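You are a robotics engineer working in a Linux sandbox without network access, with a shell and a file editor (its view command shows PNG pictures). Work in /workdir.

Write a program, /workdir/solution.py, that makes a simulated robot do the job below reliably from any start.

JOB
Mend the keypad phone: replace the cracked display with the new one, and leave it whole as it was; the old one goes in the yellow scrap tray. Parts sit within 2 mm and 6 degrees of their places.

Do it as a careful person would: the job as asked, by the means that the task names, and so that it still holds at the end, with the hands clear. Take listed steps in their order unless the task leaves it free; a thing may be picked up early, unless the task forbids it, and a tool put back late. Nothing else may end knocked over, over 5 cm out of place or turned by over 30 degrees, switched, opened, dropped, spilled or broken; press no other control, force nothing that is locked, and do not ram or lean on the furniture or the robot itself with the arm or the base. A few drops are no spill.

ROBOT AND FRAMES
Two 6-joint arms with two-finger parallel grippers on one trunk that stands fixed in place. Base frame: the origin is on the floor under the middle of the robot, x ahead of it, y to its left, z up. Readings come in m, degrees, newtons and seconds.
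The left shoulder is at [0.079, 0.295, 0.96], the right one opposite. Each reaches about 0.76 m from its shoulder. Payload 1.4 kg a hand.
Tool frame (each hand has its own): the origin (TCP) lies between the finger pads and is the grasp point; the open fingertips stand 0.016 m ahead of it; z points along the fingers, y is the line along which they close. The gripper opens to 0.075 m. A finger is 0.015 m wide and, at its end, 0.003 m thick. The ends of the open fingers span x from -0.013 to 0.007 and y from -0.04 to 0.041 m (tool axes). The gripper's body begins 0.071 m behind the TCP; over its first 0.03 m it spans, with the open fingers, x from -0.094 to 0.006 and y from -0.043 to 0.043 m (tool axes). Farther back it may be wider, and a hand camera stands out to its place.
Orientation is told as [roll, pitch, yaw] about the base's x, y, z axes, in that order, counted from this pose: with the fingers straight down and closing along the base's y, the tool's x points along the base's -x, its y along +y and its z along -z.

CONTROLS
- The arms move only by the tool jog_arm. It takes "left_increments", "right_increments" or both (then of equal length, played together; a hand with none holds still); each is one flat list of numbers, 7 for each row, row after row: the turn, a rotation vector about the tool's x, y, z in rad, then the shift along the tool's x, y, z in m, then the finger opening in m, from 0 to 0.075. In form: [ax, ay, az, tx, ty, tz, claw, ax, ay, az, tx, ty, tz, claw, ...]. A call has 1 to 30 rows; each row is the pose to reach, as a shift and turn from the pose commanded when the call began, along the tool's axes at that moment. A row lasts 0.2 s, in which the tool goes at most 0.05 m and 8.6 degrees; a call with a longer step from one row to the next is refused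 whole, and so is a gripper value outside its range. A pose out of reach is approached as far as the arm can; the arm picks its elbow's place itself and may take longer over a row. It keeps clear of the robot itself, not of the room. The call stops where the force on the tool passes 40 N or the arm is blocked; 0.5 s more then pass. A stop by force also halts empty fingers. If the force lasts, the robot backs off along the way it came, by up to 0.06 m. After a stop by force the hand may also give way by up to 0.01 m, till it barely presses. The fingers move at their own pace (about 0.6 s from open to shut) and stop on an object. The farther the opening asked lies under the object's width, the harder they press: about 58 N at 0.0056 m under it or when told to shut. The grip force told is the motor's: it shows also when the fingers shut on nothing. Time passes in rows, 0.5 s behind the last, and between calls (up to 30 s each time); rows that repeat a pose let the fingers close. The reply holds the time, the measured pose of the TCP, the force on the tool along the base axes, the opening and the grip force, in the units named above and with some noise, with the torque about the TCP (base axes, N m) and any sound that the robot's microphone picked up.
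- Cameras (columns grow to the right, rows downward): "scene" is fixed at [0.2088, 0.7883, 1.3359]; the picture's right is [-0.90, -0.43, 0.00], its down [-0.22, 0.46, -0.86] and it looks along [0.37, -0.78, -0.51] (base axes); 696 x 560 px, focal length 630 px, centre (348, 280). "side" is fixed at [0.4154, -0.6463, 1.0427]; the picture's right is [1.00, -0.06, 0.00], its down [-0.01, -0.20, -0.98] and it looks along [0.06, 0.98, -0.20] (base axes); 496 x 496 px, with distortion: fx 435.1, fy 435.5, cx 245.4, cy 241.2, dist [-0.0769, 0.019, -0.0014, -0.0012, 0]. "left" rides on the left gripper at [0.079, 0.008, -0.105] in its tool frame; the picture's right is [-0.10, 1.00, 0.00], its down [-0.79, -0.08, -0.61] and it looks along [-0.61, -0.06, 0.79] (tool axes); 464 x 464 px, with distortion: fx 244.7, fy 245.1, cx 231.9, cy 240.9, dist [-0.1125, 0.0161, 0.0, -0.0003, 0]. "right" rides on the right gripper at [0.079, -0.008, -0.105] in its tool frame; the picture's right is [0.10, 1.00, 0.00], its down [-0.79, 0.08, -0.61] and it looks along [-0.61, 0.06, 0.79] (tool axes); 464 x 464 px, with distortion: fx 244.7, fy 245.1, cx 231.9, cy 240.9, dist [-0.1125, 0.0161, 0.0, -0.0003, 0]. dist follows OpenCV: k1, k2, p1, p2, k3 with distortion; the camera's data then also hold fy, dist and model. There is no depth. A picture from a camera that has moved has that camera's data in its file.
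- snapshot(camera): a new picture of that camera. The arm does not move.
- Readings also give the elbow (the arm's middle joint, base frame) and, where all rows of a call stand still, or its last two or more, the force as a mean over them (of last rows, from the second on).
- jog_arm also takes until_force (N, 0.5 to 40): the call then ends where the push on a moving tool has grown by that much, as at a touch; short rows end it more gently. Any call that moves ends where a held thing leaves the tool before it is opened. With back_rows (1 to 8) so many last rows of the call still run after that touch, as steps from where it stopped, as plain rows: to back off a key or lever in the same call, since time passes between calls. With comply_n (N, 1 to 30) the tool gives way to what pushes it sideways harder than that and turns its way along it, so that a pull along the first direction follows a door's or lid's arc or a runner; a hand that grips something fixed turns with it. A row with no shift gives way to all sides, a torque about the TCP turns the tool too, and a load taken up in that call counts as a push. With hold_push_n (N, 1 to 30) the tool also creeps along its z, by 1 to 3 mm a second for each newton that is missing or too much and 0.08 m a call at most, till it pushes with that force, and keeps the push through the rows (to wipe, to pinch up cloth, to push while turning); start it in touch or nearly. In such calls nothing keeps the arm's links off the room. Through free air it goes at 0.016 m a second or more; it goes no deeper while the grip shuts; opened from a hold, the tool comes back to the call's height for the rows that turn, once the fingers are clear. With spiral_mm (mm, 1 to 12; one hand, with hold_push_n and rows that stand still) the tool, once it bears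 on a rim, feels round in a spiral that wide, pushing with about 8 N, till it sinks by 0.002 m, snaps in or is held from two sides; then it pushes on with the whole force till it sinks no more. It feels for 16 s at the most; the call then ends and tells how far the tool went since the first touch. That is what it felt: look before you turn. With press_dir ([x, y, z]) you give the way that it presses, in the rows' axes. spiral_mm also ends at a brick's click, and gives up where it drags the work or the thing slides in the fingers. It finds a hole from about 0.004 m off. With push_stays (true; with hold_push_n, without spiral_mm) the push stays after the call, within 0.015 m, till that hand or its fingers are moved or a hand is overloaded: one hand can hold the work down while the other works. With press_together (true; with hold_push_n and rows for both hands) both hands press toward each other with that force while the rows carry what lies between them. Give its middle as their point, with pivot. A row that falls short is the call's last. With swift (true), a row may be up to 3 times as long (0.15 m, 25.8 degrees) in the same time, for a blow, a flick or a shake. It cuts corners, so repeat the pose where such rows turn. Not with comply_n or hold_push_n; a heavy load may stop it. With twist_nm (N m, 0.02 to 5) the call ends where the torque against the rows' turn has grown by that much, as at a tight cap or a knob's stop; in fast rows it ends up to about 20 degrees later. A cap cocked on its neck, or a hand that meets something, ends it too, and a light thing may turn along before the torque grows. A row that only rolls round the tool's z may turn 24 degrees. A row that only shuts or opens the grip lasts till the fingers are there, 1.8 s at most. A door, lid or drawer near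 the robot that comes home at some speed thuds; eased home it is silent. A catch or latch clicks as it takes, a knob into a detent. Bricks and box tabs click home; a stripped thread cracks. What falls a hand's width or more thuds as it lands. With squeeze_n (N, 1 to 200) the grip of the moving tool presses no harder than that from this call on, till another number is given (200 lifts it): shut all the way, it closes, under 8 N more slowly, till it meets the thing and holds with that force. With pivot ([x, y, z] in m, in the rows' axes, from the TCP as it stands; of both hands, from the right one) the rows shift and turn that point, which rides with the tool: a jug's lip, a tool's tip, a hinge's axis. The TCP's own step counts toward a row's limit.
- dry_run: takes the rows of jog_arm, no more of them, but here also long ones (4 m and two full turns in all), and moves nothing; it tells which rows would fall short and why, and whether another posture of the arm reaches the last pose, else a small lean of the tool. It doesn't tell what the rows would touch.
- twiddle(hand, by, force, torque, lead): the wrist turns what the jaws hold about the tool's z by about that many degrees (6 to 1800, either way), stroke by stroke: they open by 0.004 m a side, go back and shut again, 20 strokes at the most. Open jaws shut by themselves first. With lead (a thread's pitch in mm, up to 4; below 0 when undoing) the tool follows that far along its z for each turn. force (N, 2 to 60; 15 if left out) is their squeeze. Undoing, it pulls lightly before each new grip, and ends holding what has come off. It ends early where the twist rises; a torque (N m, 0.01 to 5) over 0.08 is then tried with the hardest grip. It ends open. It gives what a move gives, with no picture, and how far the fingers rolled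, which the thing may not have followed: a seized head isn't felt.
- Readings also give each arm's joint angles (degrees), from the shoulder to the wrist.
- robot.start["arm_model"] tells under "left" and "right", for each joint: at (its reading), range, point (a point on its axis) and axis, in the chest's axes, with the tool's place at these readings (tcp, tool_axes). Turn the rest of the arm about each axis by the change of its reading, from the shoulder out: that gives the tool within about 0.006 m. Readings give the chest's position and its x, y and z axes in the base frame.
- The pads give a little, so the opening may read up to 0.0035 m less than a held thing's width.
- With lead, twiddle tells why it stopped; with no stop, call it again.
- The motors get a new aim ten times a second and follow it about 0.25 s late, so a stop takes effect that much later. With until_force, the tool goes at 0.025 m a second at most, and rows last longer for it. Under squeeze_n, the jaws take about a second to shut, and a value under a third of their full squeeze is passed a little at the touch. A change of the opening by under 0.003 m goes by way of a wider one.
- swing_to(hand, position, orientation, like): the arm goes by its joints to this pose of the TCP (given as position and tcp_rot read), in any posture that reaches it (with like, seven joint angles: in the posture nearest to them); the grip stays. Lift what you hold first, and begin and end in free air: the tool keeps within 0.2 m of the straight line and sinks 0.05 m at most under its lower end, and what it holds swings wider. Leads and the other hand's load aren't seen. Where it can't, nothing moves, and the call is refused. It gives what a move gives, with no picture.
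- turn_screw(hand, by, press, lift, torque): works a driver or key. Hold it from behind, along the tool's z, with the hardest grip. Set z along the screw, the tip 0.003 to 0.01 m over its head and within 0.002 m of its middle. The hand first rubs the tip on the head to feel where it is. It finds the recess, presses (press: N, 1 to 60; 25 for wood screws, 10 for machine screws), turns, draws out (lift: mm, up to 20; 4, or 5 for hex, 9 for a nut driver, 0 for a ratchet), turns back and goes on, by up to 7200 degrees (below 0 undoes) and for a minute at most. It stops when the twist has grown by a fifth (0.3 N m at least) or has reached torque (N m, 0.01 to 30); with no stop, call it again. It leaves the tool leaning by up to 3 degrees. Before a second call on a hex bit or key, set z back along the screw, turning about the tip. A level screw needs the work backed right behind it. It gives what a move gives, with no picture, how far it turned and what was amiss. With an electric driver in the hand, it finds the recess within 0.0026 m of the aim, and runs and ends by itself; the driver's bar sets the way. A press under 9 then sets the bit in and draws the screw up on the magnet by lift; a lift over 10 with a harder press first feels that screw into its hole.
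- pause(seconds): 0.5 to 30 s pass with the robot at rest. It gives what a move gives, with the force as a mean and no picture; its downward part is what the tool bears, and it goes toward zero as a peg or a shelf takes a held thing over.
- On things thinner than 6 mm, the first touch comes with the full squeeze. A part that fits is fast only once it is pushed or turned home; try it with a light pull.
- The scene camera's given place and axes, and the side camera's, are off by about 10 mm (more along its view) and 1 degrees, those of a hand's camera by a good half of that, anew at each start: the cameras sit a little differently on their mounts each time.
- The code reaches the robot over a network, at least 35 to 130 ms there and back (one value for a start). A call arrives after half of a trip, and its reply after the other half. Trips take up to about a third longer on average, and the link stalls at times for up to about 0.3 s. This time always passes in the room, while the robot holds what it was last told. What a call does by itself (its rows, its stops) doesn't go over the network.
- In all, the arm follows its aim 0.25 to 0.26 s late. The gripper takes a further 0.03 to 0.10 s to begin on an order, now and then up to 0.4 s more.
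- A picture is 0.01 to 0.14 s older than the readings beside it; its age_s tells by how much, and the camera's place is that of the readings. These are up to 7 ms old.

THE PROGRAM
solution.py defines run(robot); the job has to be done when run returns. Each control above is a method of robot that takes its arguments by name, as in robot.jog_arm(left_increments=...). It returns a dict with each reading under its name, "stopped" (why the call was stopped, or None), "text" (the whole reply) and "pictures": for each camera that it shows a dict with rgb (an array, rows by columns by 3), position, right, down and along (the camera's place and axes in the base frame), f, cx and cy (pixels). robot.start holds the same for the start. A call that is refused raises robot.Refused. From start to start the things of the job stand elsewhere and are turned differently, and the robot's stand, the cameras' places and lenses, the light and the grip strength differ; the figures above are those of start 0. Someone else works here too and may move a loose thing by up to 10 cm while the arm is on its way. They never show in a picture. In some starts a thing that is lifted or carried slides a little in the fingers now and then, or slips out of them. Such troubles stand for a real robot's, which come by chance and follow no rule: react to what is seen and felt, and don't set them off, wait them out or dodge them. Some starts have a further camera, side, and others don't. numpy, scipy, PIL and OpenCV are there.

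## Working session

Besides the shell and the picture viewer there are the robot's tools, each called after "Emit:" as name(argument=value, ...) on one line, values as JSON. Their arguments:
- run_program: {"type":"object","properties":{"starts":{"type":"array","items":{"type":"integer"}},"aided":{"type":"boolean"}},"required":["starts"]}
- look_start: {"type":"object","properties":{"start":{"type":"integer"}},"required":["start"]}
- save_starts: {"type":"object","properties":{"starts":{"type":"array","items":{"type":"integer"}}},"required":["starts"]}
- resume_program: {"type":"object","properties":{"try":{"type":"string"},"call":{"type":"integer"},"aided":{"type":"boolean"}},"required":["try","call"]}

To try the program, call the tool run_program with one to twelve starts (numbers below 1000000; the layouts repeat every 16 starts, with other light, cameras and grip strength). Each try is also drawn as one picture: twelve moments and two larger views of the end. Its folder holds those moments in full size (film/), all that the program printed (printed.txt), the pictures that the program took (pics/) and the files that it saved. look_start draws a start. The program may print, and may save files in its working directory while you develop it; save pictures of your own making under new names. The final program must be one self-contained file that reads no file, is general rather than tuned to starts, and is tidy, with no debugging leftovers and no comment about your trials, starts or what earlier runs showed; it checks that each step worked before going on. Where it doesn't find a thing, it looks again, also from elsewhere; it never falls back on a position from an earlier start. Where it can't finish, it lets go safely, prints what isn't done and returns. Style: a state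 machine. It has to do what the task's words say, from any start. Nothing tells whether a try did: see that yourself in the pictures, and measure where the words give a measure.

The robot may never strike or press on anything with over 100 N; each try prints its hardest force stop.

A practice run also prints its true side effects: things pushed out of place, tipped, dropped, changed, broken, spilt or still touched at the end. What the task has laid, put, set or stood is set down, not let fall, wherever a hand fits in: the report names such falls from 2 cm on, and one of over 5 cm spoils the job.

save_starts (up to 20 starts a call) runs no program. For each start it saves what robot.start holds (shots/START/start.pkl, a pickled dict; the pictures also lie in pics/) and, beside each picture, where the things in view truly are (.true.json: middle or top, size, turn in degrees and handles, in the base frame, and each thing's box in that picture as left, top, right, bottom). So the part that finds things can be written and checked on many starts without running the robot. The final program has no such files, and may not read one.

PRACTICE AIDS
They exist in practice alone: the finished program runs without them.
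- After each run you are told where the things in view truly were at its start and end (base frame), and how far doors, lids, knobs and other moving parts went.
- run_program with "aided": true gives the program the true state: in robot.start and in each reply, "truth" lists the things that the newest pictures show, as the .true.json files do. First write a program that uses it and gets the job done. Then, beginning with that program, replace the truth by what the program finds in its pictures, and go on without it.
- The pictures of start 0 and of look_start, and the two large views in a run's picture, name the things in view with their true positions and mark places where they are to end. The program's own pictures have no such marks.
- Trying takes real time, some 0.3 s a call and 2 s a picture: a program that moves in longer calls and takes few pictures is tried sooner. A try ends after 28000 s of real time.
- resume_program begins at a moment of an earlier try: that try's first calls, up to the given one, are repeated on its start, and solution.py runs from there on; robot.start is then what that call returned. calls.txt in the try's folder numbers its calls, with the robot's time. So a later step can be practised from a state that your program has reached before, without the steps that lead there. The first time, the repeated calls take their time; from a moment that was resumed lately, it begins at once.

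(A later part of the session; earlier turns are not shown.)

View /tmp/a.png

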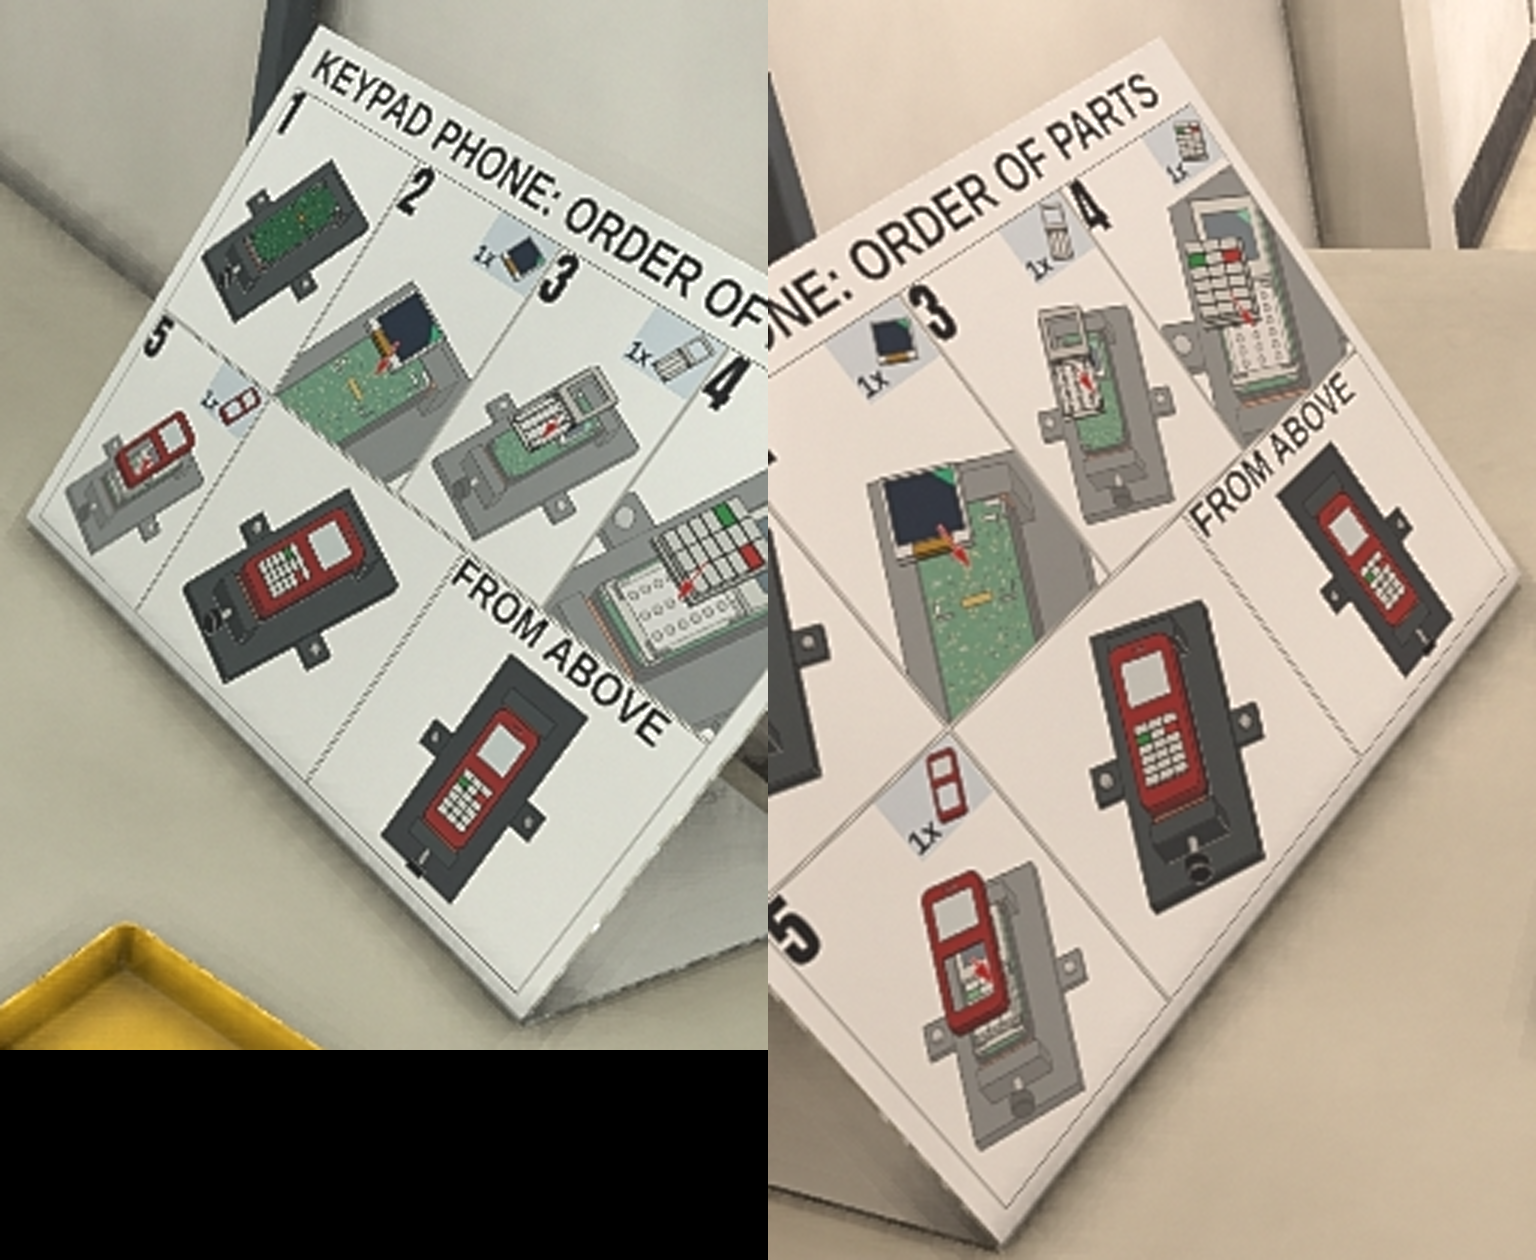

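View /tmp/b.png

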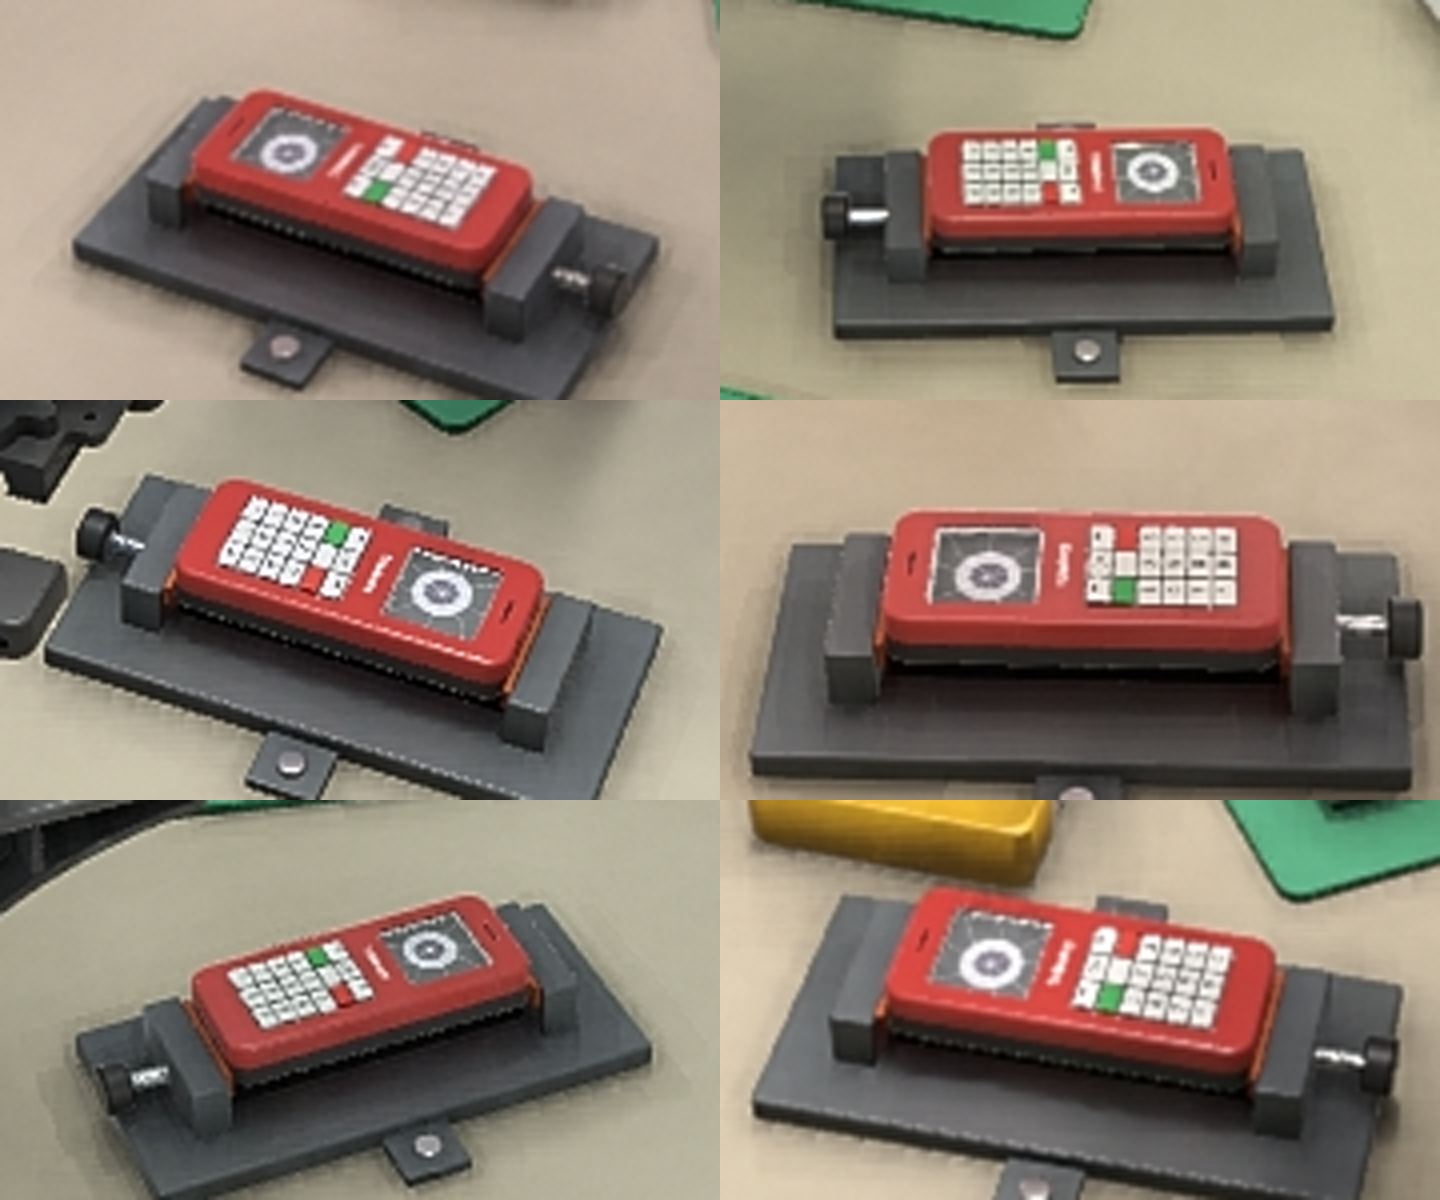

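```bash
mkdir -p /workdir/dev; cd /workdir; cat > dev/base0.py <<'EOF'
import numpy as np, cv2, pickle, time, os
from scipy.spatial.transform import Rotation as Rot
R0=np.diag([-1.,1,-1])
def rpy2R(a): return Rot.from_euler('xyz',a,degrees=True).as_matrix()@R0
def R2rpy(R): return Rot.from_matrix(R@R0).as_euler('xyz',degrees=True)
LOG=[]
class Arm:
    def __init__(s,robot,side):
        s.r=robot;s.side=side;s.last=robot.start;s.w=s.last[side+'_width']
        s.w=min(s.w,0.075)
    def pose(s):
        return np.array(s.last[s.side+'_position']),rpy2R(s.last[s.side+'_tcp_rot'])
    def note(s,tag,r):
        s.last=r;sd=s.side
        print(tag,'t',r['time_s'],r[sd+'_position'],r[sd+'_tcp_rot'],'F',r[sd+'_wrist_force'],'w',r[sd+'_width'],r[sd+'_gripper_force'],r['stopped'],list(r.get('pictures',{})))
        LOG.append((tag,r))
        return r
    def step(s,dp,rv=(0,0,0),w=None,n=None,hold=0,tag='',**kw):
        p,R=s.pose()
        if w is not None: s.w=w
        d=R.T@np.array(dp,float);a=R.T@np.array(rv,float)
        if n is None: n=int(max(1,np.ceil(np.linalg.norm(d)/0.03),np.ceil(np.linalg.norm(a)/0.1)))
        rows=[]
        for i in list(range(1,n+1))+[n]*hold: rows+=list(a*i/n)+list(d*i/n)+[s.w]
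        return s.note(tag,getattr(s.r,'jog_arm')(**{s.side+'_increments':[float(x) for x in rows]},**kw))
    def goto(s,P,Rg=R0,it=1,**kw):
        for i in range(it):
            p,R=s.pose()
            r=s.step(np.array(P)-p,Rot.from_matrix(Rg@R.T).as_rotvec(),**kw)
        return r
    def snap(s,tag,cam=None):
        return s.note(tag,s.r.snapshot(camera=cam or s.side))
def truth(r,name):
    for t in r['truth']:
        if t['name']==name and 'centre' in t: return t
def dump():
    pickle.dump(LOG,open('log.pkl','wb'))
EOF
cat dev/base0.py > solution.py; cat >> solution.py <<'EOF'
def run(robot):
    print(os.getcwd(),os.listdir('.'),[m for m in dir(robot) if not m.startswith('_')])
    print(robot.start['truth'])
    c=np.array(truth(robot.start,'red front cover')['centre'])
    A=Arm(robot,'left')
    r=A.goto(c+[0,0,0.12],tag='above')
    print(r['text']); print(r.keys())
    A.goto(c+[0,0,0.12],tag='above2')
    r=A.snap('s1'); print(r['text'],r.keys())
    A.goto(c+[0,0,0.06],tag='h60',it=2)
    A.snap('s2')
    A.goto(c+[0,0,0.035],tag='h35',it=2)
    A.snap('s3')
    A.goto(c+[0,0,0.035],tag='h35 closed',w=0.0,hold=4)
    A.snap('s4')
    A.step([0,0,0],tag='w 20',w=0.02,hold=4)
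    A.snap('s4')
    A.step([0,0,0],tag='w 40',w=0.04,hold=4)
    A.snap('s4')
    A.step([0,0,0],tag='w 60',w=0.06,hold=4)
    A.snap('s4')
    dump()
EOF
```

```text
(no output)
```

Emit:
run_program(starts=[1], aided=true)

```text
start 1: the program crashed; ended at 3 s after 3 calls; force stops 0; side effects: none; picture: runs/002_start1/film.png
truly, at the start (base frame, m): rubber keypad middle [0.468, 0.2, 0.78], turned -90.0 degrees; new display middle [0.38, 0.077, 0.756], turned -109.0 degrees; steel display frame middle [0.49, 0.2, 0.777], turned -90.0 degrees; red front cover middle [0.49, 0.2, 0.777], turned -90.0 degrees; cracked display middle [0.516, 0.2, 0.777], turned -90.0 degrees; yellow scrap tray top [0.542, 0.03, 0.744], turned -105.0 degrees; green spares mat middle [0.38, 0.077, 0.747], turned -109.0 degrees; green ribbed mat middle [0.435, 0.454, 0.749], turned -104.0 degrees; yellow scrap tray middle [0.542, 0.03, 0.754], turned -105.0 degrees
truly, at the end (base frame, m): rubber keypad middle [0.468, 0.2, 0.78], turned -90.0 degrees; new display middle [0.38, 0.077, 0.756], turned -109.0 degrees; steel display frame middle [0.49, 0.2, 0.777], turned -90.0 degrees; red front cover middle [0.49, 0.2, 0.777], turned -90.0 degrees; cracked display middle [0.516, 0.2, 0.777], turned -90.0 degrees; yellow scrap tray top [0.542, 0.03, 0.744], turned -105.0 degrees; green spares mat middle [0.38, 0.077, 0.747], turned -109.0 degrees; yellow scrap tray middle [0.542, 0.03, 0.754], turned -105.0 degrees; green ribbed mat middle [0.435, 0.454, 0.749], turned -104.0 degrees; keypad phone leaflet middle [0.793, 0.18, 0.873], turned -73.0 degrees
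 [0.09, 0.09, 0.014], 'yaw': -109.0, 'tilt': 0, 'foot_top_z': [0.74, 0.754]}, {'name': 'green ribbed mat', 'centre': [0.435, 0.454, 0.749], 'size': [0.23, 0.19, 0.018], 'yaw': -104.0, 'tilt': 0, 'foot_top_z': [0.74, 0.758]}, {'name': 'yellow scrap tray', 'centre': [0.542, 0.03, 0.754], 'size': [0.12, 0.1, 0.028], 'yaw': -105.0, 'tilt': 0, 'foot_top_z': [0.74, 0.768]}]
above t 2.0 [0.493, 0.2007, 0.9031] [-0.2, -0.5, -0.1] F [-6.3, 1.8, -0.9] w 0.075 0.1 None []
time_s: 2.0
left_position: [0.493, 0.2007, 0.9031]
left_tcp_rot: [-0.2, -0.5, -0.1]
left_wrist_force: [-6.3, 1.8, -0.9]
left_ft_torque: [0.01, 0.0, -0.02]
left_width: 0.075
left_gripper_force: 0.1
left_joint angles: [11.7, 54.4, 0.0, 42.4, 82.6, 89.9, 11.6]
left_elbow: [0.2909, 0.2537, 1.1125]
right_position: [0.2708, -0.0236, 0.9699]
right_tcp_rot: [0.5, 0.1, 0.2]
right_wrist_force: [-0.1, 0.8, 1.1]
right_ft_torque: [0.0, 0.01, -0.02]
right_width: 0.0748
right_gripper_force: 0.1
right_joint angles: [47.1, 22.9, 0.0, 79.3, 77.5, 89.6, 46.9]
right_elbow: [0.1462, -0.2088, 1.2028]
left joints allow a turn about the tool's z of: [130.0, -110.0]
chest position: [-0.0, 0.0001, 0.96]
chest axes: [[1.0, 0.0, 0.0], [0.0, 1.0, 0.0], [0.0, 0.0, 1.0]]
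dict_keys(['stopped', 'text', 'time_s', 'left_position', 'left_tcp_rot', 'left_wrist_force', 'left_ft_torque', 'left_width', 'left_gripper_force', 'left_joint angles', 'left_elbow', 'right_position', 'right_tcp_rot', 'right_wrist_force', 'right_ft_torque', 'right_width', 'right_gripper_force', 'right_joint angles', 'right_elbow', "left joints allow a turn about the tool's z of", 'chest position', 'chest axes', 'truth', 'pictures'])
above2 t 2.8 [0.4879, 0.1993, 0.8901] [0.1, 0.7, -0.3] F [-1.8, 1.0, -0.4] w 0.075 0.0 None []
Traceback (most recent call last):
  File "solution.py", line 46, in run
    r=A.snap('s1'); print(r['text'],r.keys())
  File "solution.py", line 32, in snap
    return s.note(tag,s.r.snapshot(camera=cam or s.side))
           ~~~~~~^^^^^^^^^^^^^^^^^^^^^^^^^^^^^^^^^^^^^^^^
  File "solution.py", line 15, in note
    print(tag,'t',r['time_s'],r[sd+'_position'],r[sd+'_tcp_rot'],'F',r[sd+'_wrist_force'],'w',r[sd+'_width'],r[sd+'_gripper_force'],r['stopped'],list(r.get('pictures',{})))
                  ~^^^^^^^^^^
KeyError: 'time_s'
```

```bash
cd /workdir; python3 - <<'EOF'
s=open('dev/base0.py').read()
s=s.replace("return s.note(tag,s.r.snapshot(camera=cam or s.side))","r=s.r.snapshot(camera=cam or s.side);LOG.append((tag,r));return r")
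open('dev/base0.py','w').write(s)
t=open('solution.py').read()
t=t.replace("return s.note(tag,s.r.snapshot(camera=cam or s.side))","r=s.r.snapshot(camera=cam or s.side);LOG.append((tag,r));return r")
open('solution.py','w').write(t)
EOF
ls -R runs | head -30; head -c 600 runs/002_start1/printed.txt; cat runs/002_start1/calls.txt
```

```text
runs:
002_start1

runs/002_start1:
calls.txt
film
film.png
pics
printed.txt
solution.py

runs/002_start1/film:
00_0s.png
01_0s.png
02_0s.png
03_0s.png
04_0s.png
05_0s.png
06_3s.png
07_3s.png
08_3s.png
09_3s.png
10_3s.png
11_3s.png

runs/002_start1/pics:
000_left.json
000_left.png
000_right.json
000_right.png
/workdir/runs/002_start1 ['.link', 'solution.py', 'printed.txt', 'pics'] ['Refused', 'start']
[{'name': 'rubber keypad', 'centre': [0.468, 0.2, 0.78], 'size': [0.036, 0.046, 0.007], 'yaw': -90.0, 'tilt': 0, 'foot_top_z': [0.776, 0.783]}, {'name': 'new display', 'centre': [0.38, 0.077, 0.756], 'size': [0.034, 0.036, 0.004], 'yaw': -109.0, 'tilt': 0, 'foot_top_z': [0.754, 0.758]}, {'name': 'steel display frame', 'centre': [0.49, 0.2, 0.777], 'size': [0.04, 0.1, 0.005], 'yaw': -90.0, 'tilt': 0, 'foot_top_z': [0.775, 0.78]}, {'name': 'red front cover', 'centre': [0.49, 0.2, 0.777], 'size': [0.048,1 2.0 s jog_arm
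2 2.8 s jog_arm
3 2.8 s snapshot
```

Emit:
run_program(starts=[1], aided=true)

```text
start 1: the program ran to its end; ended at 13 s after 17 calls; force stops 0; side effects: none; picture: runs/003_start1/film.png
truly, at the start (base frame, m): rubber keypad middle [0.468, 0.2, 0.78], turned -90.0 degrees; new display middle [0.38, 0.077, 0.756], turned -109.0 degrees; steel display frame middle [0.49, 0.2, 0.777], turned -90.0 degrees; red front cover middle [0.49, 0.2, 0.777], turned -90.0 degrees; cracked display middle [0.516, 0.2, 0.777], turned -90.0 degrees; yellow scrap tray top [0.542, 0.03, 0.744], turned -105.0 degrees; green spares mat middle [0.38, 0.077, 0.747], turned -109.0 degrees; green ribbed mat middle [0.435, 0.454, 0.749], turned -104.0 degrees; yellow scrap tray middle [0.542, 0.03, 0.754], turned -105.0 degrees
truly, at the end (base frame, m): rubber keypad middle [0.468, 0.2, 0.78], turned -90.0 degrees; new display middle [0.38, 0.077, 0.756], turned -109.0 degrees; steel display frame middle [0.49, 0.2, 0.777], turned -90.0 degrees; red front cover middle [0.49, 0.2, 0.777], turned -90.0 degrees; cracked display middle [0.516, 0.2, 0.777], turned -90.0 degrees; yellow scrap tray top [0.542, 0.03, 0.744], turned -105.0 degrees; green spares mat middle [0.38, 0.077, 0.747], turned -109.0 degrees; yellow scrap tray middle [0.542, 0.03, 0.754], turned -105.0 degrees; green ribbed mat middle [0.435, 0.454, 0.749], turned -104.0 degrees; keypad phone leaflet middle [0.793, 0.18, 0.873], turned -73.0 degrees
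: [0.74, 0.754]}, {'name': 'green ribbed mat', 'centre': [0.435, 0.454, 0.749], 'size': [0.23, 0.19, 0.018], 'yaw': -104.0, 'tilt': 0, 'foot_top_z': [0.74, 0.758]}, {'name': 'yellow scrap tray', 'centre': [0.542, 0.03, 0.754], 'size': [0.12, 0.1, 0.028], 'yaw': -105.0, 'tilt': 0, 'foot_top_z': [0.74, 0.768]}]
above t 1.9 [0.4932, 0.2005, 0.9026] [-0.2, -0.5, -0.1] F [-4.3, 1.6, -0.4] w 0.075 0.1 None []
time_s: 1.9
left_position: [0.4932, 0.2005, 0.9026]
left_tcp_rot: [-0.2, -0.5, -0.1]
left_wrist_force: [-4.3, 1.6, -0.4]
left_ft_torque: [0.01, 0.01, -0.03]
left_width: 0.075
left_gripper_force: 0.1
left_joint angles: [11.7, 54.5, 0.0, 42.5, 82.5, 89.9, 11.6]
left_elbow: [0.2909, 0.2537, 1.1115]
right_position: [0.2708, -0.0236, 0.9699]
right_tcp_rot: [0.5, 0.1, 0.2]
right_wrist_force: [0.0, 1.0, 1.1]
right_ft_torque: [-0.01, 0.01, -0.02]
right_width: 0.0748
right_gripper_force: 0.1
right_joint angles: [47.1, 22.9, 0.0, 79.3, 77.5, 89.6, 46.9]
right_elbow: [0.1462, -0.2088, 1.2028]
left joints allow a turn about the tool's z of: [130.0, -110.0]
chest position: [-0.0, 0.0001, 0.96]
chest axes: [[1.0, 0.0, 0.0], [0.0, 1.0, 0.0], [0.0, 0.0, 1.0]]
dict_keys(['stopped', 'text', 'time_s', 'left_position', 'left_tcp_rot', 'left_wrist_force', 'left_ft_torque', 'left_width', 'left_gripper_force', 'left_joint angles', 'left_elbow', 'right_position', 'right_tcp_rot', 'right_wrist_force', 'right_ft_torque', 'right_width', 'right_gripper_force', 'right_joint angles', 'right_elbow', "left joints allow a turn about the tool's z of", 'chest position', 'chest axes', 'truth', 'pictures'])
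above2 t 2.7 [0.4876, 0.1997, 0.8902] [0.2, 0.8, -0.2] F [-3.5, 1.4, -0.8] w 0.075 0.0 None []
taken dict_keys(['stopped', 'text', 'taken', 'truth', 'pictures'])
h60 t 3.7 [0.4944, 0.1991, 0.8451] [-0.3, -1.0, 0.0] F [-3.8, 1.7, 0.5] w 0.075 0.0 None []
h60 t 4.5 [0.4884, 0.2002, 0.8338] [0.0, 0.1, 0.3] F [2.9, 0.5, 1.0] w 0.075 0.0 None []
h35 t 5.3 [0.4902, 0.1993, 0.8136] [0.1, -0.1, 0.2] F [0.0, 0.1, 1.4] w 0.075 0.0 None []
h35 t 6.1 [0.4892, 0.2001, 0.8119] [0.0, 0.2, -0.1] F [-0.9, -0.3, 1.7] w 0.075 0.1 None []
h35 closed t 7.8 [0.4884, 0.2005, 0.8097] [0.0, 0.2, -0.1] F [0.2, -0.2, 0.1] w 0.0003 42.2 None []
w 20 t 9.6 [0.4884, 0.2006, 0.8097] [0.0, 0.2, -0.1] F [-2.2, 0.5, -0.1] w 0.0199 0.1 None []
w 40 t 11.4 [0.4883, 0.2007, 0.8097] [0.0, 0.3, -0.1] F [-3.1, 1.2, 0.4] w 0.04 0.1 None []
w 60 t 13.3 [0.4883, 0.2007, 0.8096] [0.0, 0.3, -0.1] F [-3.0, 0.3, 0.5] w 0.06 0.1 None []
```

```bash
cd /workdir; ls runs/003_start1 runs/003_start1/pics; cat > dev/mont.py <<'EOF'
import sys,cv2,numpy as np
# usage: mont.py out cols scale [crop x0,y0,x1,y1|-] files...
out,cols,sc,crop=sys.argv[1],int(sys.argv[2]),float(sys.argv[3]),sys.argv[4]
ims=[]
for f in sys.argv[5:]:
    im=cv2.imread(f)
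    if crop!='-':
        x0,y0,x1,y1=map(int,crop.split(','));im=im[y0:y1,x0:x1]
    im=cv2.resize(im,None,fx=sc,fy=sc,interpolation=cv2.INTER_CUBIC if sc>=1 else cv2.INTER_AREA)
    cv2.putText(im,'/'.join(f.split('/')[1:]).replace('/pics','')[-34:],(3,12),0,0.42,(255,0,255),1)
    ims.append(im)
H=max(i.shape[0] for i in ims);W=max(i.shape[1] for i in ims)
rows=(len(ims)+cols-1)//cols
o=np.zeros((H*rows,W*cols,3),np.uint8)
for k,i in enumerate(ims): o[k//cols*H:k//cols*H+i.shape[0],k%cols*W:k%cols*W+i.shape[1]]=i
cv2.imwrite(out,o)
EOF
python3 dev/mont.py /tmp/a.png 3 1.2 - $(ls runs/003_start1/pics/*left.png | sed -n '2,7p')
```

```text
runs/003_start1:
calls.txt
film
film.png
log.pkl
pics
printed.txt
solution.py

runs/003_start1/pics:
000_left.json
000_left.png
000_right.json
000_right.png
000_scene.json
000_scene.png
000_side.json
000_side.png
003_left.json
003_left.png
006_left.json
006_left.png
010_left.json
010_left.png
012_left.json
012_left.png
014_left.json
014_left.png
017_left.json
017_left.png
019_left.json
019_left.png
```

View /tmp/a.png

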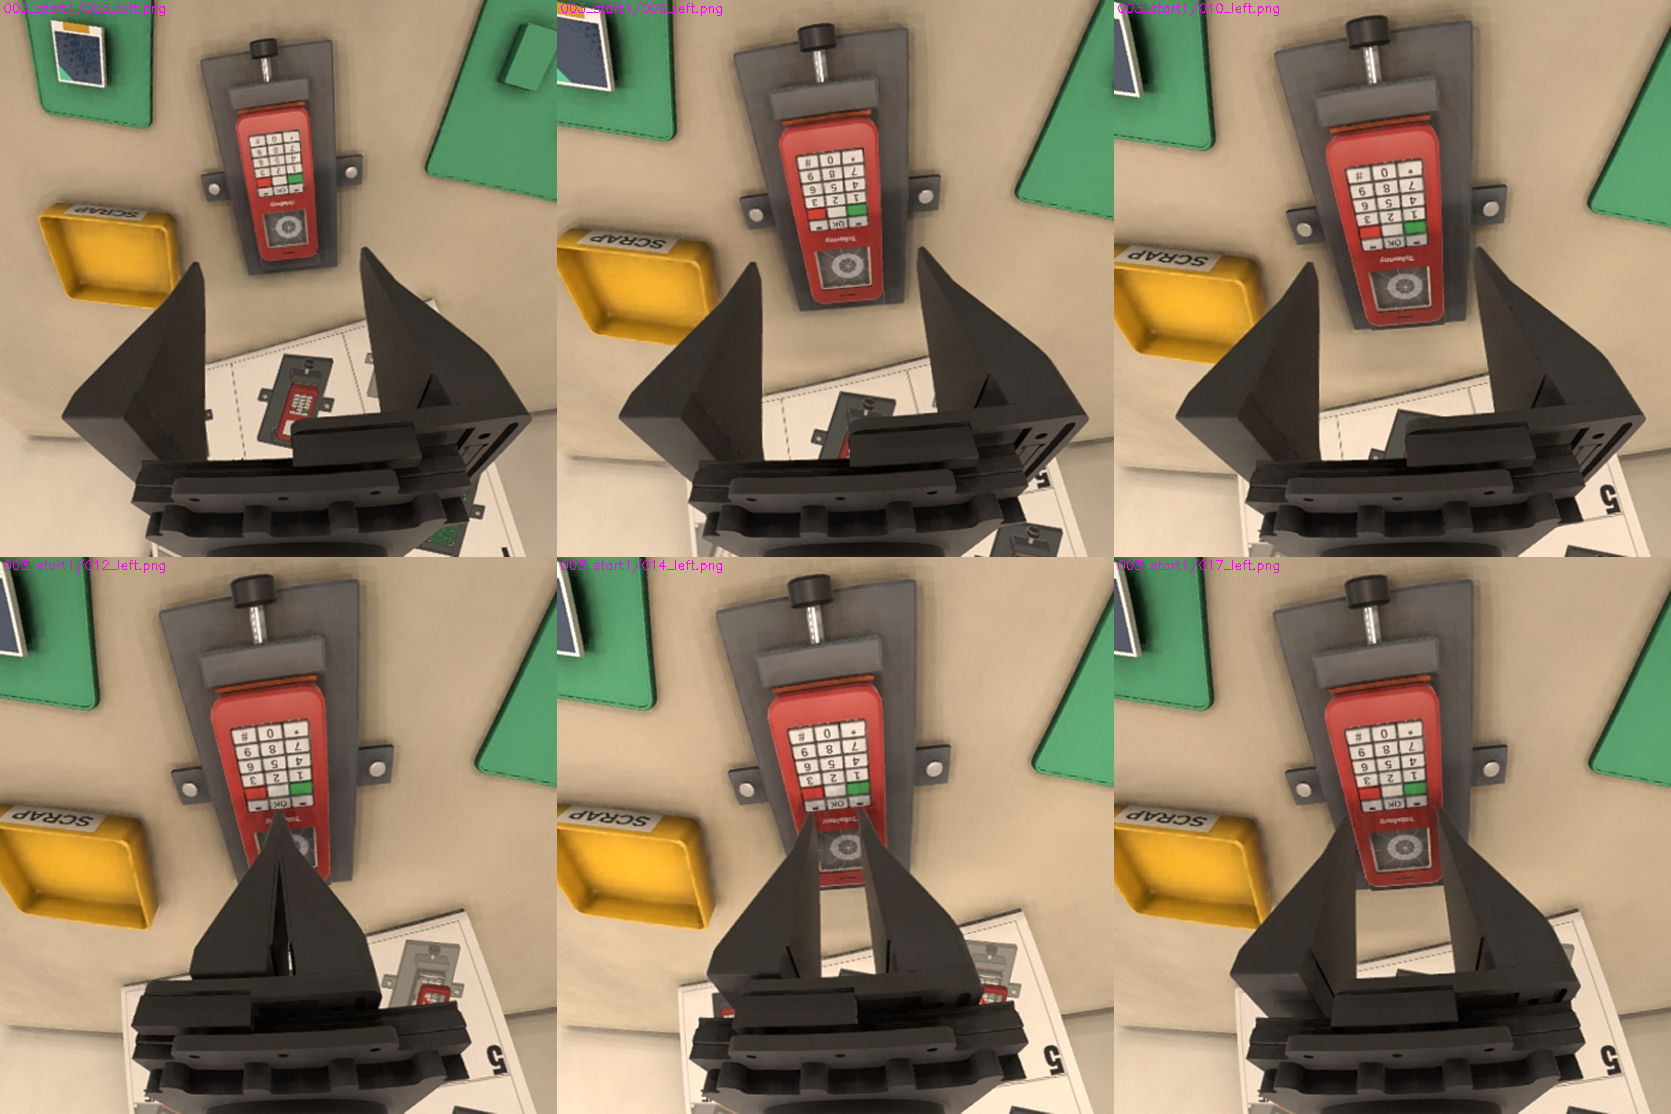

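```bash
cd /workdir; python3 dev/mont.py /tmp/a.png 2 3.2 120,0,350,300 runs/003_start1/pics/010_left.png runs/003_start1/pics/014_left.png; cat runs/003_start1/pics/010_left.json
```

```text
{"position": [0.4104, 0.2074, 0.916], "right": [0.1, 0.9949, -0.0005], "down": [0.7876, -0.0789, 0.611], "along": [0.6079, -0.0616, -0.7916], "f": 244.7, "cx": 231.9, "cy": 240.9, "fy": 245.1, "dist": [-0.1125, 0.0161, 0.0, -0.0003, 0], "model": "radial", "age_s": 0.014}
```

View /tmp/a.png

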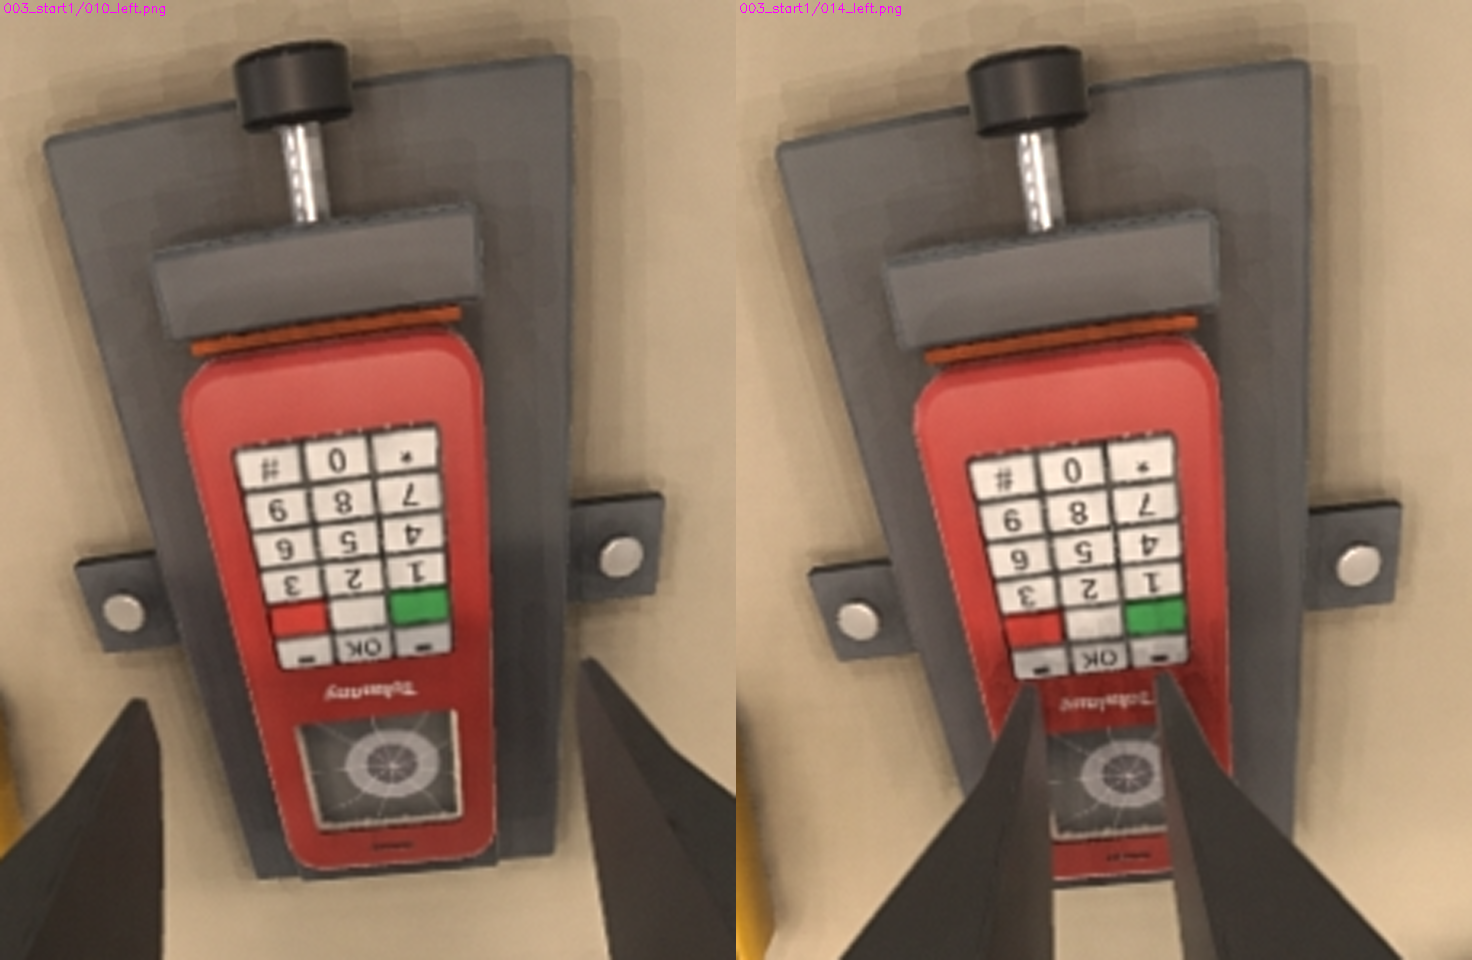

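```bash
cd /workdir; cat > dev/kin.py <<'EOF'
import numpy as np,pickle,json,glob
from scipy.spatial.transform import Rotation as Rot
from scipy.optimize import least_squares
R0=np.diag([-1.,1,-1])
class Kin:
    def __init__(s,start,side):
        m=start['arm_model'][side];s.idx=[0,1,3,4,5,6]
        s.at=np.array(m['at'])[s.idx];s.rng=np.array(m['range'])[s.idx]
        c=np.array(start['chest position']);A=np.array(start['chest axes']).T
        s.pt=np.array(m['point'])[s.idx]@A.T+c;s.ax=np.array(m['axis'])[s.idx]@A.T
        s.ax/=np.linalg.norm(s.ax,axis=1)[:,None]
        s.tcp=A@np.array(m['tcp'])+c;s.R=A@np.array(m['tool_axes']).T
    def fk(s,q):
        R=np.eye(3);t=np.zeros(3);ax=[];pt=[]
        for i in range(6):
            ax.append(R@s.ax[i]);pt.append(R@s.pt[i]+t)
            Q=Rot.from_rotvec(s.ax[i]*np.radians(q[i]-s.at[i])).as_matrix()
            t=R@(s.pt[i]-Q@s.pt[i])+t;R=R@Q
        p=R@s.tcp+t;ax=np.array(ax);pt=np.array(pt)
        J=np.vstack([np.cross(ax,p-pt).T,ax.T])
        return p,R@s.R,J
    def ik(s,p,R,q=None):
        q=s.at.copy() if q is None else np.array(q,float)
        for i in range(60):
            pp,RR,J=s.fk(q)
            e=np.r_[p-pp,Rot.from_matrix(R@RR.T).as_rotvec()*0.3]
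            if np.linalg.norm(e)<1e-6:break
            J=J*np.array([1,1,1,.3,.3,.3])[:,None]
            d=np.degrees(np.linalg.solve(J.T@J+1e-4*np.eye(6),J.T@e))
            d*=min(1,15/np.abs(d).max())
            q=np.clip(q+d,s.rng[:,0],s.rng[:,1])
        return q,np.linalg.norm(e)
def truths(i):
    T={}
    for f in glob.glob(f'/workdir/shots/{i}/pics/*.true.json'):
        for t in json.load(open(f))['things']:
            if 'centre' in t: T[t['name']]=t
    return T
def start(i): return pickle.load(open(f'/workdir/shots/{i}/start.pkl','rb'))
if __name__=='__main__':
    for i in range(16):
        st=start(i);T=truths(i);out=f'{i:2d}'
        for side in('left','right'):
            K=Kin(st,side);out+=' | '+side
            for n,yw in(('cracked display',1),('new display',1),('yellow scrap tray',0),('green ribbed mat',1)):
                c=np.array(T[n]['centre']);best=None
                yaw=T[n]['yaw']+90 if yw else np.degrees(np.arctan2(c[1]-K.pt[0][1],c[0]-K.pt[0][0]))
                for tilt in range(0,80,5):
                    R=Rot.from_euler('xyz',[0,-tilt,yaw],degrees=True).as_matrix()@R0
                    p=np.array([c[0],c[1],0.78 if n[0]=='c' else 0.755])-R[:,2]*0.016
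                    q,e=K.ik(p,R)
                    if e<1e-4 and q[2]>25: best=(tilt,int(q[2]));break
                out+=f' {n[:4]}:{best}'
        print(out)
EOF
python3 dev/kin.py
```

```text
 0 | left crac:(10, 41) new :(0, 38) yell:(30, 28) gree:(10, 45) | right crac:None new :(0, 38) yell:(25, 37) gree:None
 1 | left crac:(0, 45) new :(0, 86) yell:(15, 28) gree:(0, 83) | right crac:(65, 27) new :(0, 47) yell:(25, 44) gree:None
 2 | left crac:(0, 79) new :(0, 84) yell:(15, 42) gree:(0, 117) | right crac:(15, 36) new :(0, 116) yell:(0, 66) gree:None
 3 | left crac:(0, 73) new :(0, 79) yell:(15, 41) gree:(0, 103) | right crac:(55, 28) new :(0, 82) yell:(10, 48) gree:None
 4 | left crac:(10, 37) new :(15, 41) yell:(30, 27) gree:(0, 92) | right crac:(25, 36) new :(0, 86) yell:(5, 36) gree:None
 5 | left crac:(5, 38) new :(0, 45) yell:(50, 44) gree:(5, 46) | right crac:(35, 34) new :(0, 80) yell:(20, 45) gree:None
 6 | left crac:(0, 73) new :(0, 92) yell:(10, 45) gree:(0, 94) | right crac:(55, 28) new :(0, 36) yell:(25, 34) gree:None
 7 | left crac:(0, 67) new :(0, 54) yell:(20, 43) gree:(0, 108) | right crac:(40, 38) new :(0, 83) yell:(15, 45) gree:None
 8 | left crac:(0, 92) new :(0, 106) yell:(15, 41) gree:(0, 75) | right crac:(50, 39) new :(0, 65) yell:(10, 42) gree:None
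 9 | left crac:(0, 34) new :(0, 74) yell:(35, 33) gree:(0, 92) | right crac:(50, 38) new :(0, 82) yell:(20, 46) gree:None
10 | left crac:(0, 34) new :(0, 69) yell:(25, 41) gree:(0, 79) | right crac:(50, 38) new :(0, 80) yell:(20, 46) gree:None
11 | left crac:(0, 34) new :(0, 55) yell:(25, 49) gree:(0, 75) | right crac:(50, 38) new :(0, 66) yell:(20, 33) gree:None
12 | left crac:(0, 67) new :(0, 102) yell:(15, 34) gree:(0, 112) | right crac:(40, 38) new :(0, 82) yell:(10, 46) gree:None
13 | left crac:(5, 33) new :None yell:(45, 45) gree:(0, 84) | right crac:(5, 33) new :(0, 111) yell:(10, 47) gree:(55, 29)
14 | left crac:(0, 46) new :(0, 80) yell:(15, 37) gree:(0, 68) | right crac:(65, 27) new :(0, 47) yell:(25, 47) gree:None
15 | left crac:(0, 79) new :(0, 99) yell:(10, 40) gree:(0, 98) | right crac:(15, 36) new :(0, 103) yell:(0, 51) gree:None
```

```bash
cd /workdir; cat > dev/base1.py <<'EOF'
import numpy as np, cv2, pickle, time, os
from scipy.spatial.transform import Rotation as Rot
R0=np.diag([-1.,1,-1])
def rpy2R(a): return Rot.from_euler('xyz',a,degrees=True).as_matrix()@R0
def R2rpy(R): return Rot.from_matrix(R@R0).as_euler('xyz',degrees=True)
LOG=[]
class Arm:
    def __init__(s,robot,side):
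        s.r=robot;s.side=side;s.last=robot.start;s.w=min(s.last[side+'_width'],0.075)
        s.cp,s.cR=s.pose()
    def pose(s):
        return np.array(s.last[s.side+'_position']),rpy2R(s.last[s.side+'_tcp_rot'])
    def note(s,tag,r):
        s.last=r;sd=s.side;p,R=s.pose()
        print(tag,'t',r['time_s'],np.round(p*1000,1),r[sd+'_tcp_rot'],'err',np.round((p-s.cp)*1000,1),np.round(np.degrees(Rot.from_matrix(R@s.cR.T).as_rotvec()),1),'q',r[sd+'_joint angles'],'F',r[sd+'_wrist_force'],'w',r[sd+'_width'],r[sd+'_gripper_force'],r['stopped'])
        LOG.append((tag,r,s.cp.copy(),s.cR.copy()))
        return r
    def path(s,poses,tag='',w=None,**kw):
        if w is not None: s.w=w
        rows=[]
        for P,R in poses: rows+=list(Rot.from_matrix(s.cR.T@R).as_rotvec())+list(s.cR.T@(P-s.cp))+[s.w]
        r=s.r.jog_arm(**{s.side+'_increments':[float(x) for x in rows]},**kw)
        s.cp,s.cR=np.array(poses[-1][0],float),poses[-1][1]
        return s.note(tag,r)
    def cmd(s,P,R=None,n=None,hold=0,**kw):
        R=s.cR if R is None else R;P=np.array(P,float)
        d=P-s.cp;a=Rot.from_matrix(R@s.cR.T).as_rotvec()
        if n is None: n=int(max(1,np.ceil(np.linalg.norm(d)/0.03),np.ceil(np.linalg.norm(a)/0.1)))
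        return s.path([(s.cp+d*i/n,Rot.from_rotvec(a*i/n).as_matrix()@s.cR) for i in list(range(1,n+1))+[n]*hold],**kw)
    def pause(s,t,tag='pause'): return s.note(tag,s.r.pause(seconds=t))
    def snap(s,tag,cam=None):
        r=s.r.snapshot(camera=cam or s.side);LOG.append((tag,r,s.cp.copy(),s.cR.copy()));return r
def truth(r,name):
    for t in r['truth']:
        if t['name']==name and 'centre' in t: return t
def dump():
    pickle.dump(LOG,open('log.pkl','wb'))
EOF
cat dev/base1.py > solution.py; cat >> solution.py <<'EOF'
def run(robot):
    c=np.array(truth(robot.start,'red front cover')['centre'])
    A=Arm(robot,'left')
    P=c+[0,0,0.06]
    A.cmd(P+[0,0,0.05],R0,tag='above')
    A.cmd(P,R0,tag='down')
    for i in range(3): A.pause(1)
    A.cmd(P,tag='still',hold=4)
    for ax in range(3):
        e=np.eye(3)[ax]*0.001
        for k in [1,2,3,4,3,2,1,0,-1,-2,-1,0]:
            A.cmd(P+e*k,tag=f'ax{ax} {k:2d}')
        A.pause(1)
    for k in range(3):
        A.cmd(P+[0,0,0.02],tag='up20');A.pause(1)
        A.cmd(P,tag='dn20',n=1+3*k);A.pause(1)
    dump()
EOF
```

```text
(no output)
```

Emit:
run_program(starts=[1], aided=true)

```text
start 1: the program ran to its end; ended at 58 s after 57 calls; force stops 0; side effects: none; picture: runs/004_start1/film.png
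truly, at the start (base frame, m): rubber keypad middle [0.468, 0.2, 0.78], turned -90.0 degrees; new display middle [0.38, 0.077, 0.756], turned -109.0 degrees; steel display frame middle [0.49, 0.2, 0.777], turned -90.0 degrees; red front cover middle [0.49, 0.2, 0.777], turned -90.0 degrees; cracked display middle [0.516, 0.2, 0.777], turned -90.0 degrees; yellow scrap tray top [0.542, 0.03, 0.744], turned -105.0 degrees; green spares mat middle [0.38, 0.077, 0.747], turned -109.0 degrees; green ribbed mat middle [0.435, 0.454, 0.749], turned -104.0 degrees; yellow scrap tray middle [0.542, 0.03, 0.754], turned -105.0 degrees
truly, at the end (base frame, m): rubber keypad middle [0.468, 0.2, 0.78], turned -90.0 degrees; new display middle [0.38, 0.077, 0.756], turned -109.0 degrees; steel display frame middle [0.49, 0.2, 0.777], turned -90.0 degrees; red front cover middle [0.49, 0.2, 0.777], turned -90.0 degrees; cracked display middle [0.516, 0.2, 0.777], turned -90.0 degrees; yellow scrap tray top [0.542, 0.03, 0.744], turned -105.0 degrees; green spares mat middle [0.38, 0.077, 0.747], turned -109.0 degrees; yellow scrap tray middle [0.542, 0.03, 0.754], turned -105.0 degrees; green ribbed mat middle [0.435, 0.454, 0.749], turned -104.0 degrees; keypad phone leaflet middle [0.793, 0.18, 0.873], turned -73.0 degrees
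 200.3 833.5] [0.0, 0.6, -0.1] err [-0.6  0.3 -2.5] [ 0.   0.6 -0.1] q [11.9, 55.1, 0.0, 57.1, 68.3, 89.9, 11.8] F [3.9, -0.6, -0.7] w 0.075 0.0 None
ax2  0 t 40.3 [489.3 200.1 833.5] [0.0, 0.6, -0.1] err [-0.7  0.1 -3.5] [ 0.   0.6 -0.1] q [11.9, 55.2, 0.0, 57.1, 68.4, 89.9, 11.8] F [2.1, 0.6, -0.2] w 0.075 0.1 None
pause t 41.9 [489.4 200.1 833.5] [0.0, 0.6, -0.1] err [-0.6  0.1 -3.5] [ 0.   0.6 -0.1] q [11.9, 55.2, 0.0, 57.1, 68.4, 89.9, 11.8] F [1.9, 0.2, 0.0] w 0.075 0.1 None
up20 t 42.7 [486.4 201.4 848. ] [0.2, 1.4, 0.0] err [-3.6  1.4 -9. ] [ 0.2  1.4 -0. ] q [11.8, 54.7, 0.0, 54.8, 71.9, 89.9, 11.8] F [0.8, 0.4, -1.4] w 0.075 0.0 None
pause t 44.2 [486.6 201.4 848. ] [0.2, 1.4, 0.0] err [-3.4  1.4 -9. ] [ 0.2  1.4 -0. ] q [11.8, 54.8, 0.0, 54.8, 71.9, 89.9, 11.8] F [0.5, 0.3, -1.4] w 0.075 0.2 None
dn20 t 45.0 [491.1 199.7 839.1] [-0.1, 0.0, -0.1] err [ 1.1 -0.3  2.1] [-0.1  0.  -0.1] q [11.9, 54.7, 0.0, 56.7, 68.5, 89.9, 11.8] F [4.3, -0.8, 0.7] w 0.075 0.0 None
pause t 46.6 [491.  199.9 839.1] [-0.1, 0.0, -0.1] err [ 1.  -0.1  2.1] [-0.1  0.  -0.1] q [11.9, 54.7, 0.0, 56.7, 68.6, 89.9, 11.8] F [2.9, 0.1, 0.6] w 0.075 0.1 None
up20 t 47.3 [487.5 200.5 850.6] [0.1, 1.2, -0.1] err [-2.5  0.5 -6.4] [ 0.1  1.2 -0.1] q [11.9, 54.8, 0.0, 54.0, 72.4, 89.9, 11.8] F [-3.2, 0.1, -1.2] w 0.075 0.1 None
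pause t 48.9 [487.8 200.3 850.8] [0.1, 1.2, -0.1] err [-2.2  0.3 -6.2] [ 0.1  1.2 -0.1] q [11.9, 54.8, 0.0, 54.0, 72.4, 89.9, 11.8] F [0.2, 0.2, -1.8] w 0.075 0.0 None
dn20 t 50.3 [490.8 199.5 839.4] [-0.1, 0.0, -0.1] err [ 0.8 -0.5  2.4] [-0.1  0.  -0.1] q [11.9, 54.6, 0.0, 56.7, 68.7, 89.9, 11.8] F [5.6, -1.3, 0.6] w 0.075 0.0 None
pause t 51.8 [490.1 199.9 838.2] [-0.1, 0.1, -0.1] err [ 0.1 -0.1  1.2] [-0.1  0.1 -0.1] q [11.9, 54.6, 0.0, 57.0, 68.5, 89.9, 11.8] F [3.1, -0.7, 0.5] w 0.075 0.0 None
up20 t 52.6 [487.8 200.7 849.2] [0.1, 1.0, -0.1] err [-2.2  0.7 -7.8] [ 0.1  1.  -0.1] q [11.8, 54.7, 0.0, 54.6, 71.8, 89.9, 11.8] F [6.2, -1.6, -0.4] w 0.075 0.0 None
pause t 54.2 [487.7 200.4 849.1] [0.1, 1.0, -0.1] err [-2.3  0.4 -7.9] [ 0.1  1.  -0.1] q [11.9, 54.7, 0.0, 54.6, 71.8, 89.9, 11.8] F [1.4, 0.0, -0.5] w 0.075 0.0 None
dn20 t 56.1 [490.7 199.6 838.7] [-0.1, 0.0, -0.1] err [ 0.7 -0.4  1.7] [-0.1  0.  -0.1] q [11.9, 54.6, 0.0, 56.9, 68.5, 89.9, 11.8] F [1.6, -0.8, 0.0] w 0.075 0.1 None
pause t 57.7 [490.6 199.6 838.7] [-0.1, 0.0, -0.1] err [ 0.6 -0.4  1.7] [-0.1  0.  -0.1] q [11.9, 54.6, 0.0, 56.9, 68.5, 89.9, 11.8] F [3.2, 0.2, 0.4] w 0.075 0.1 None
```

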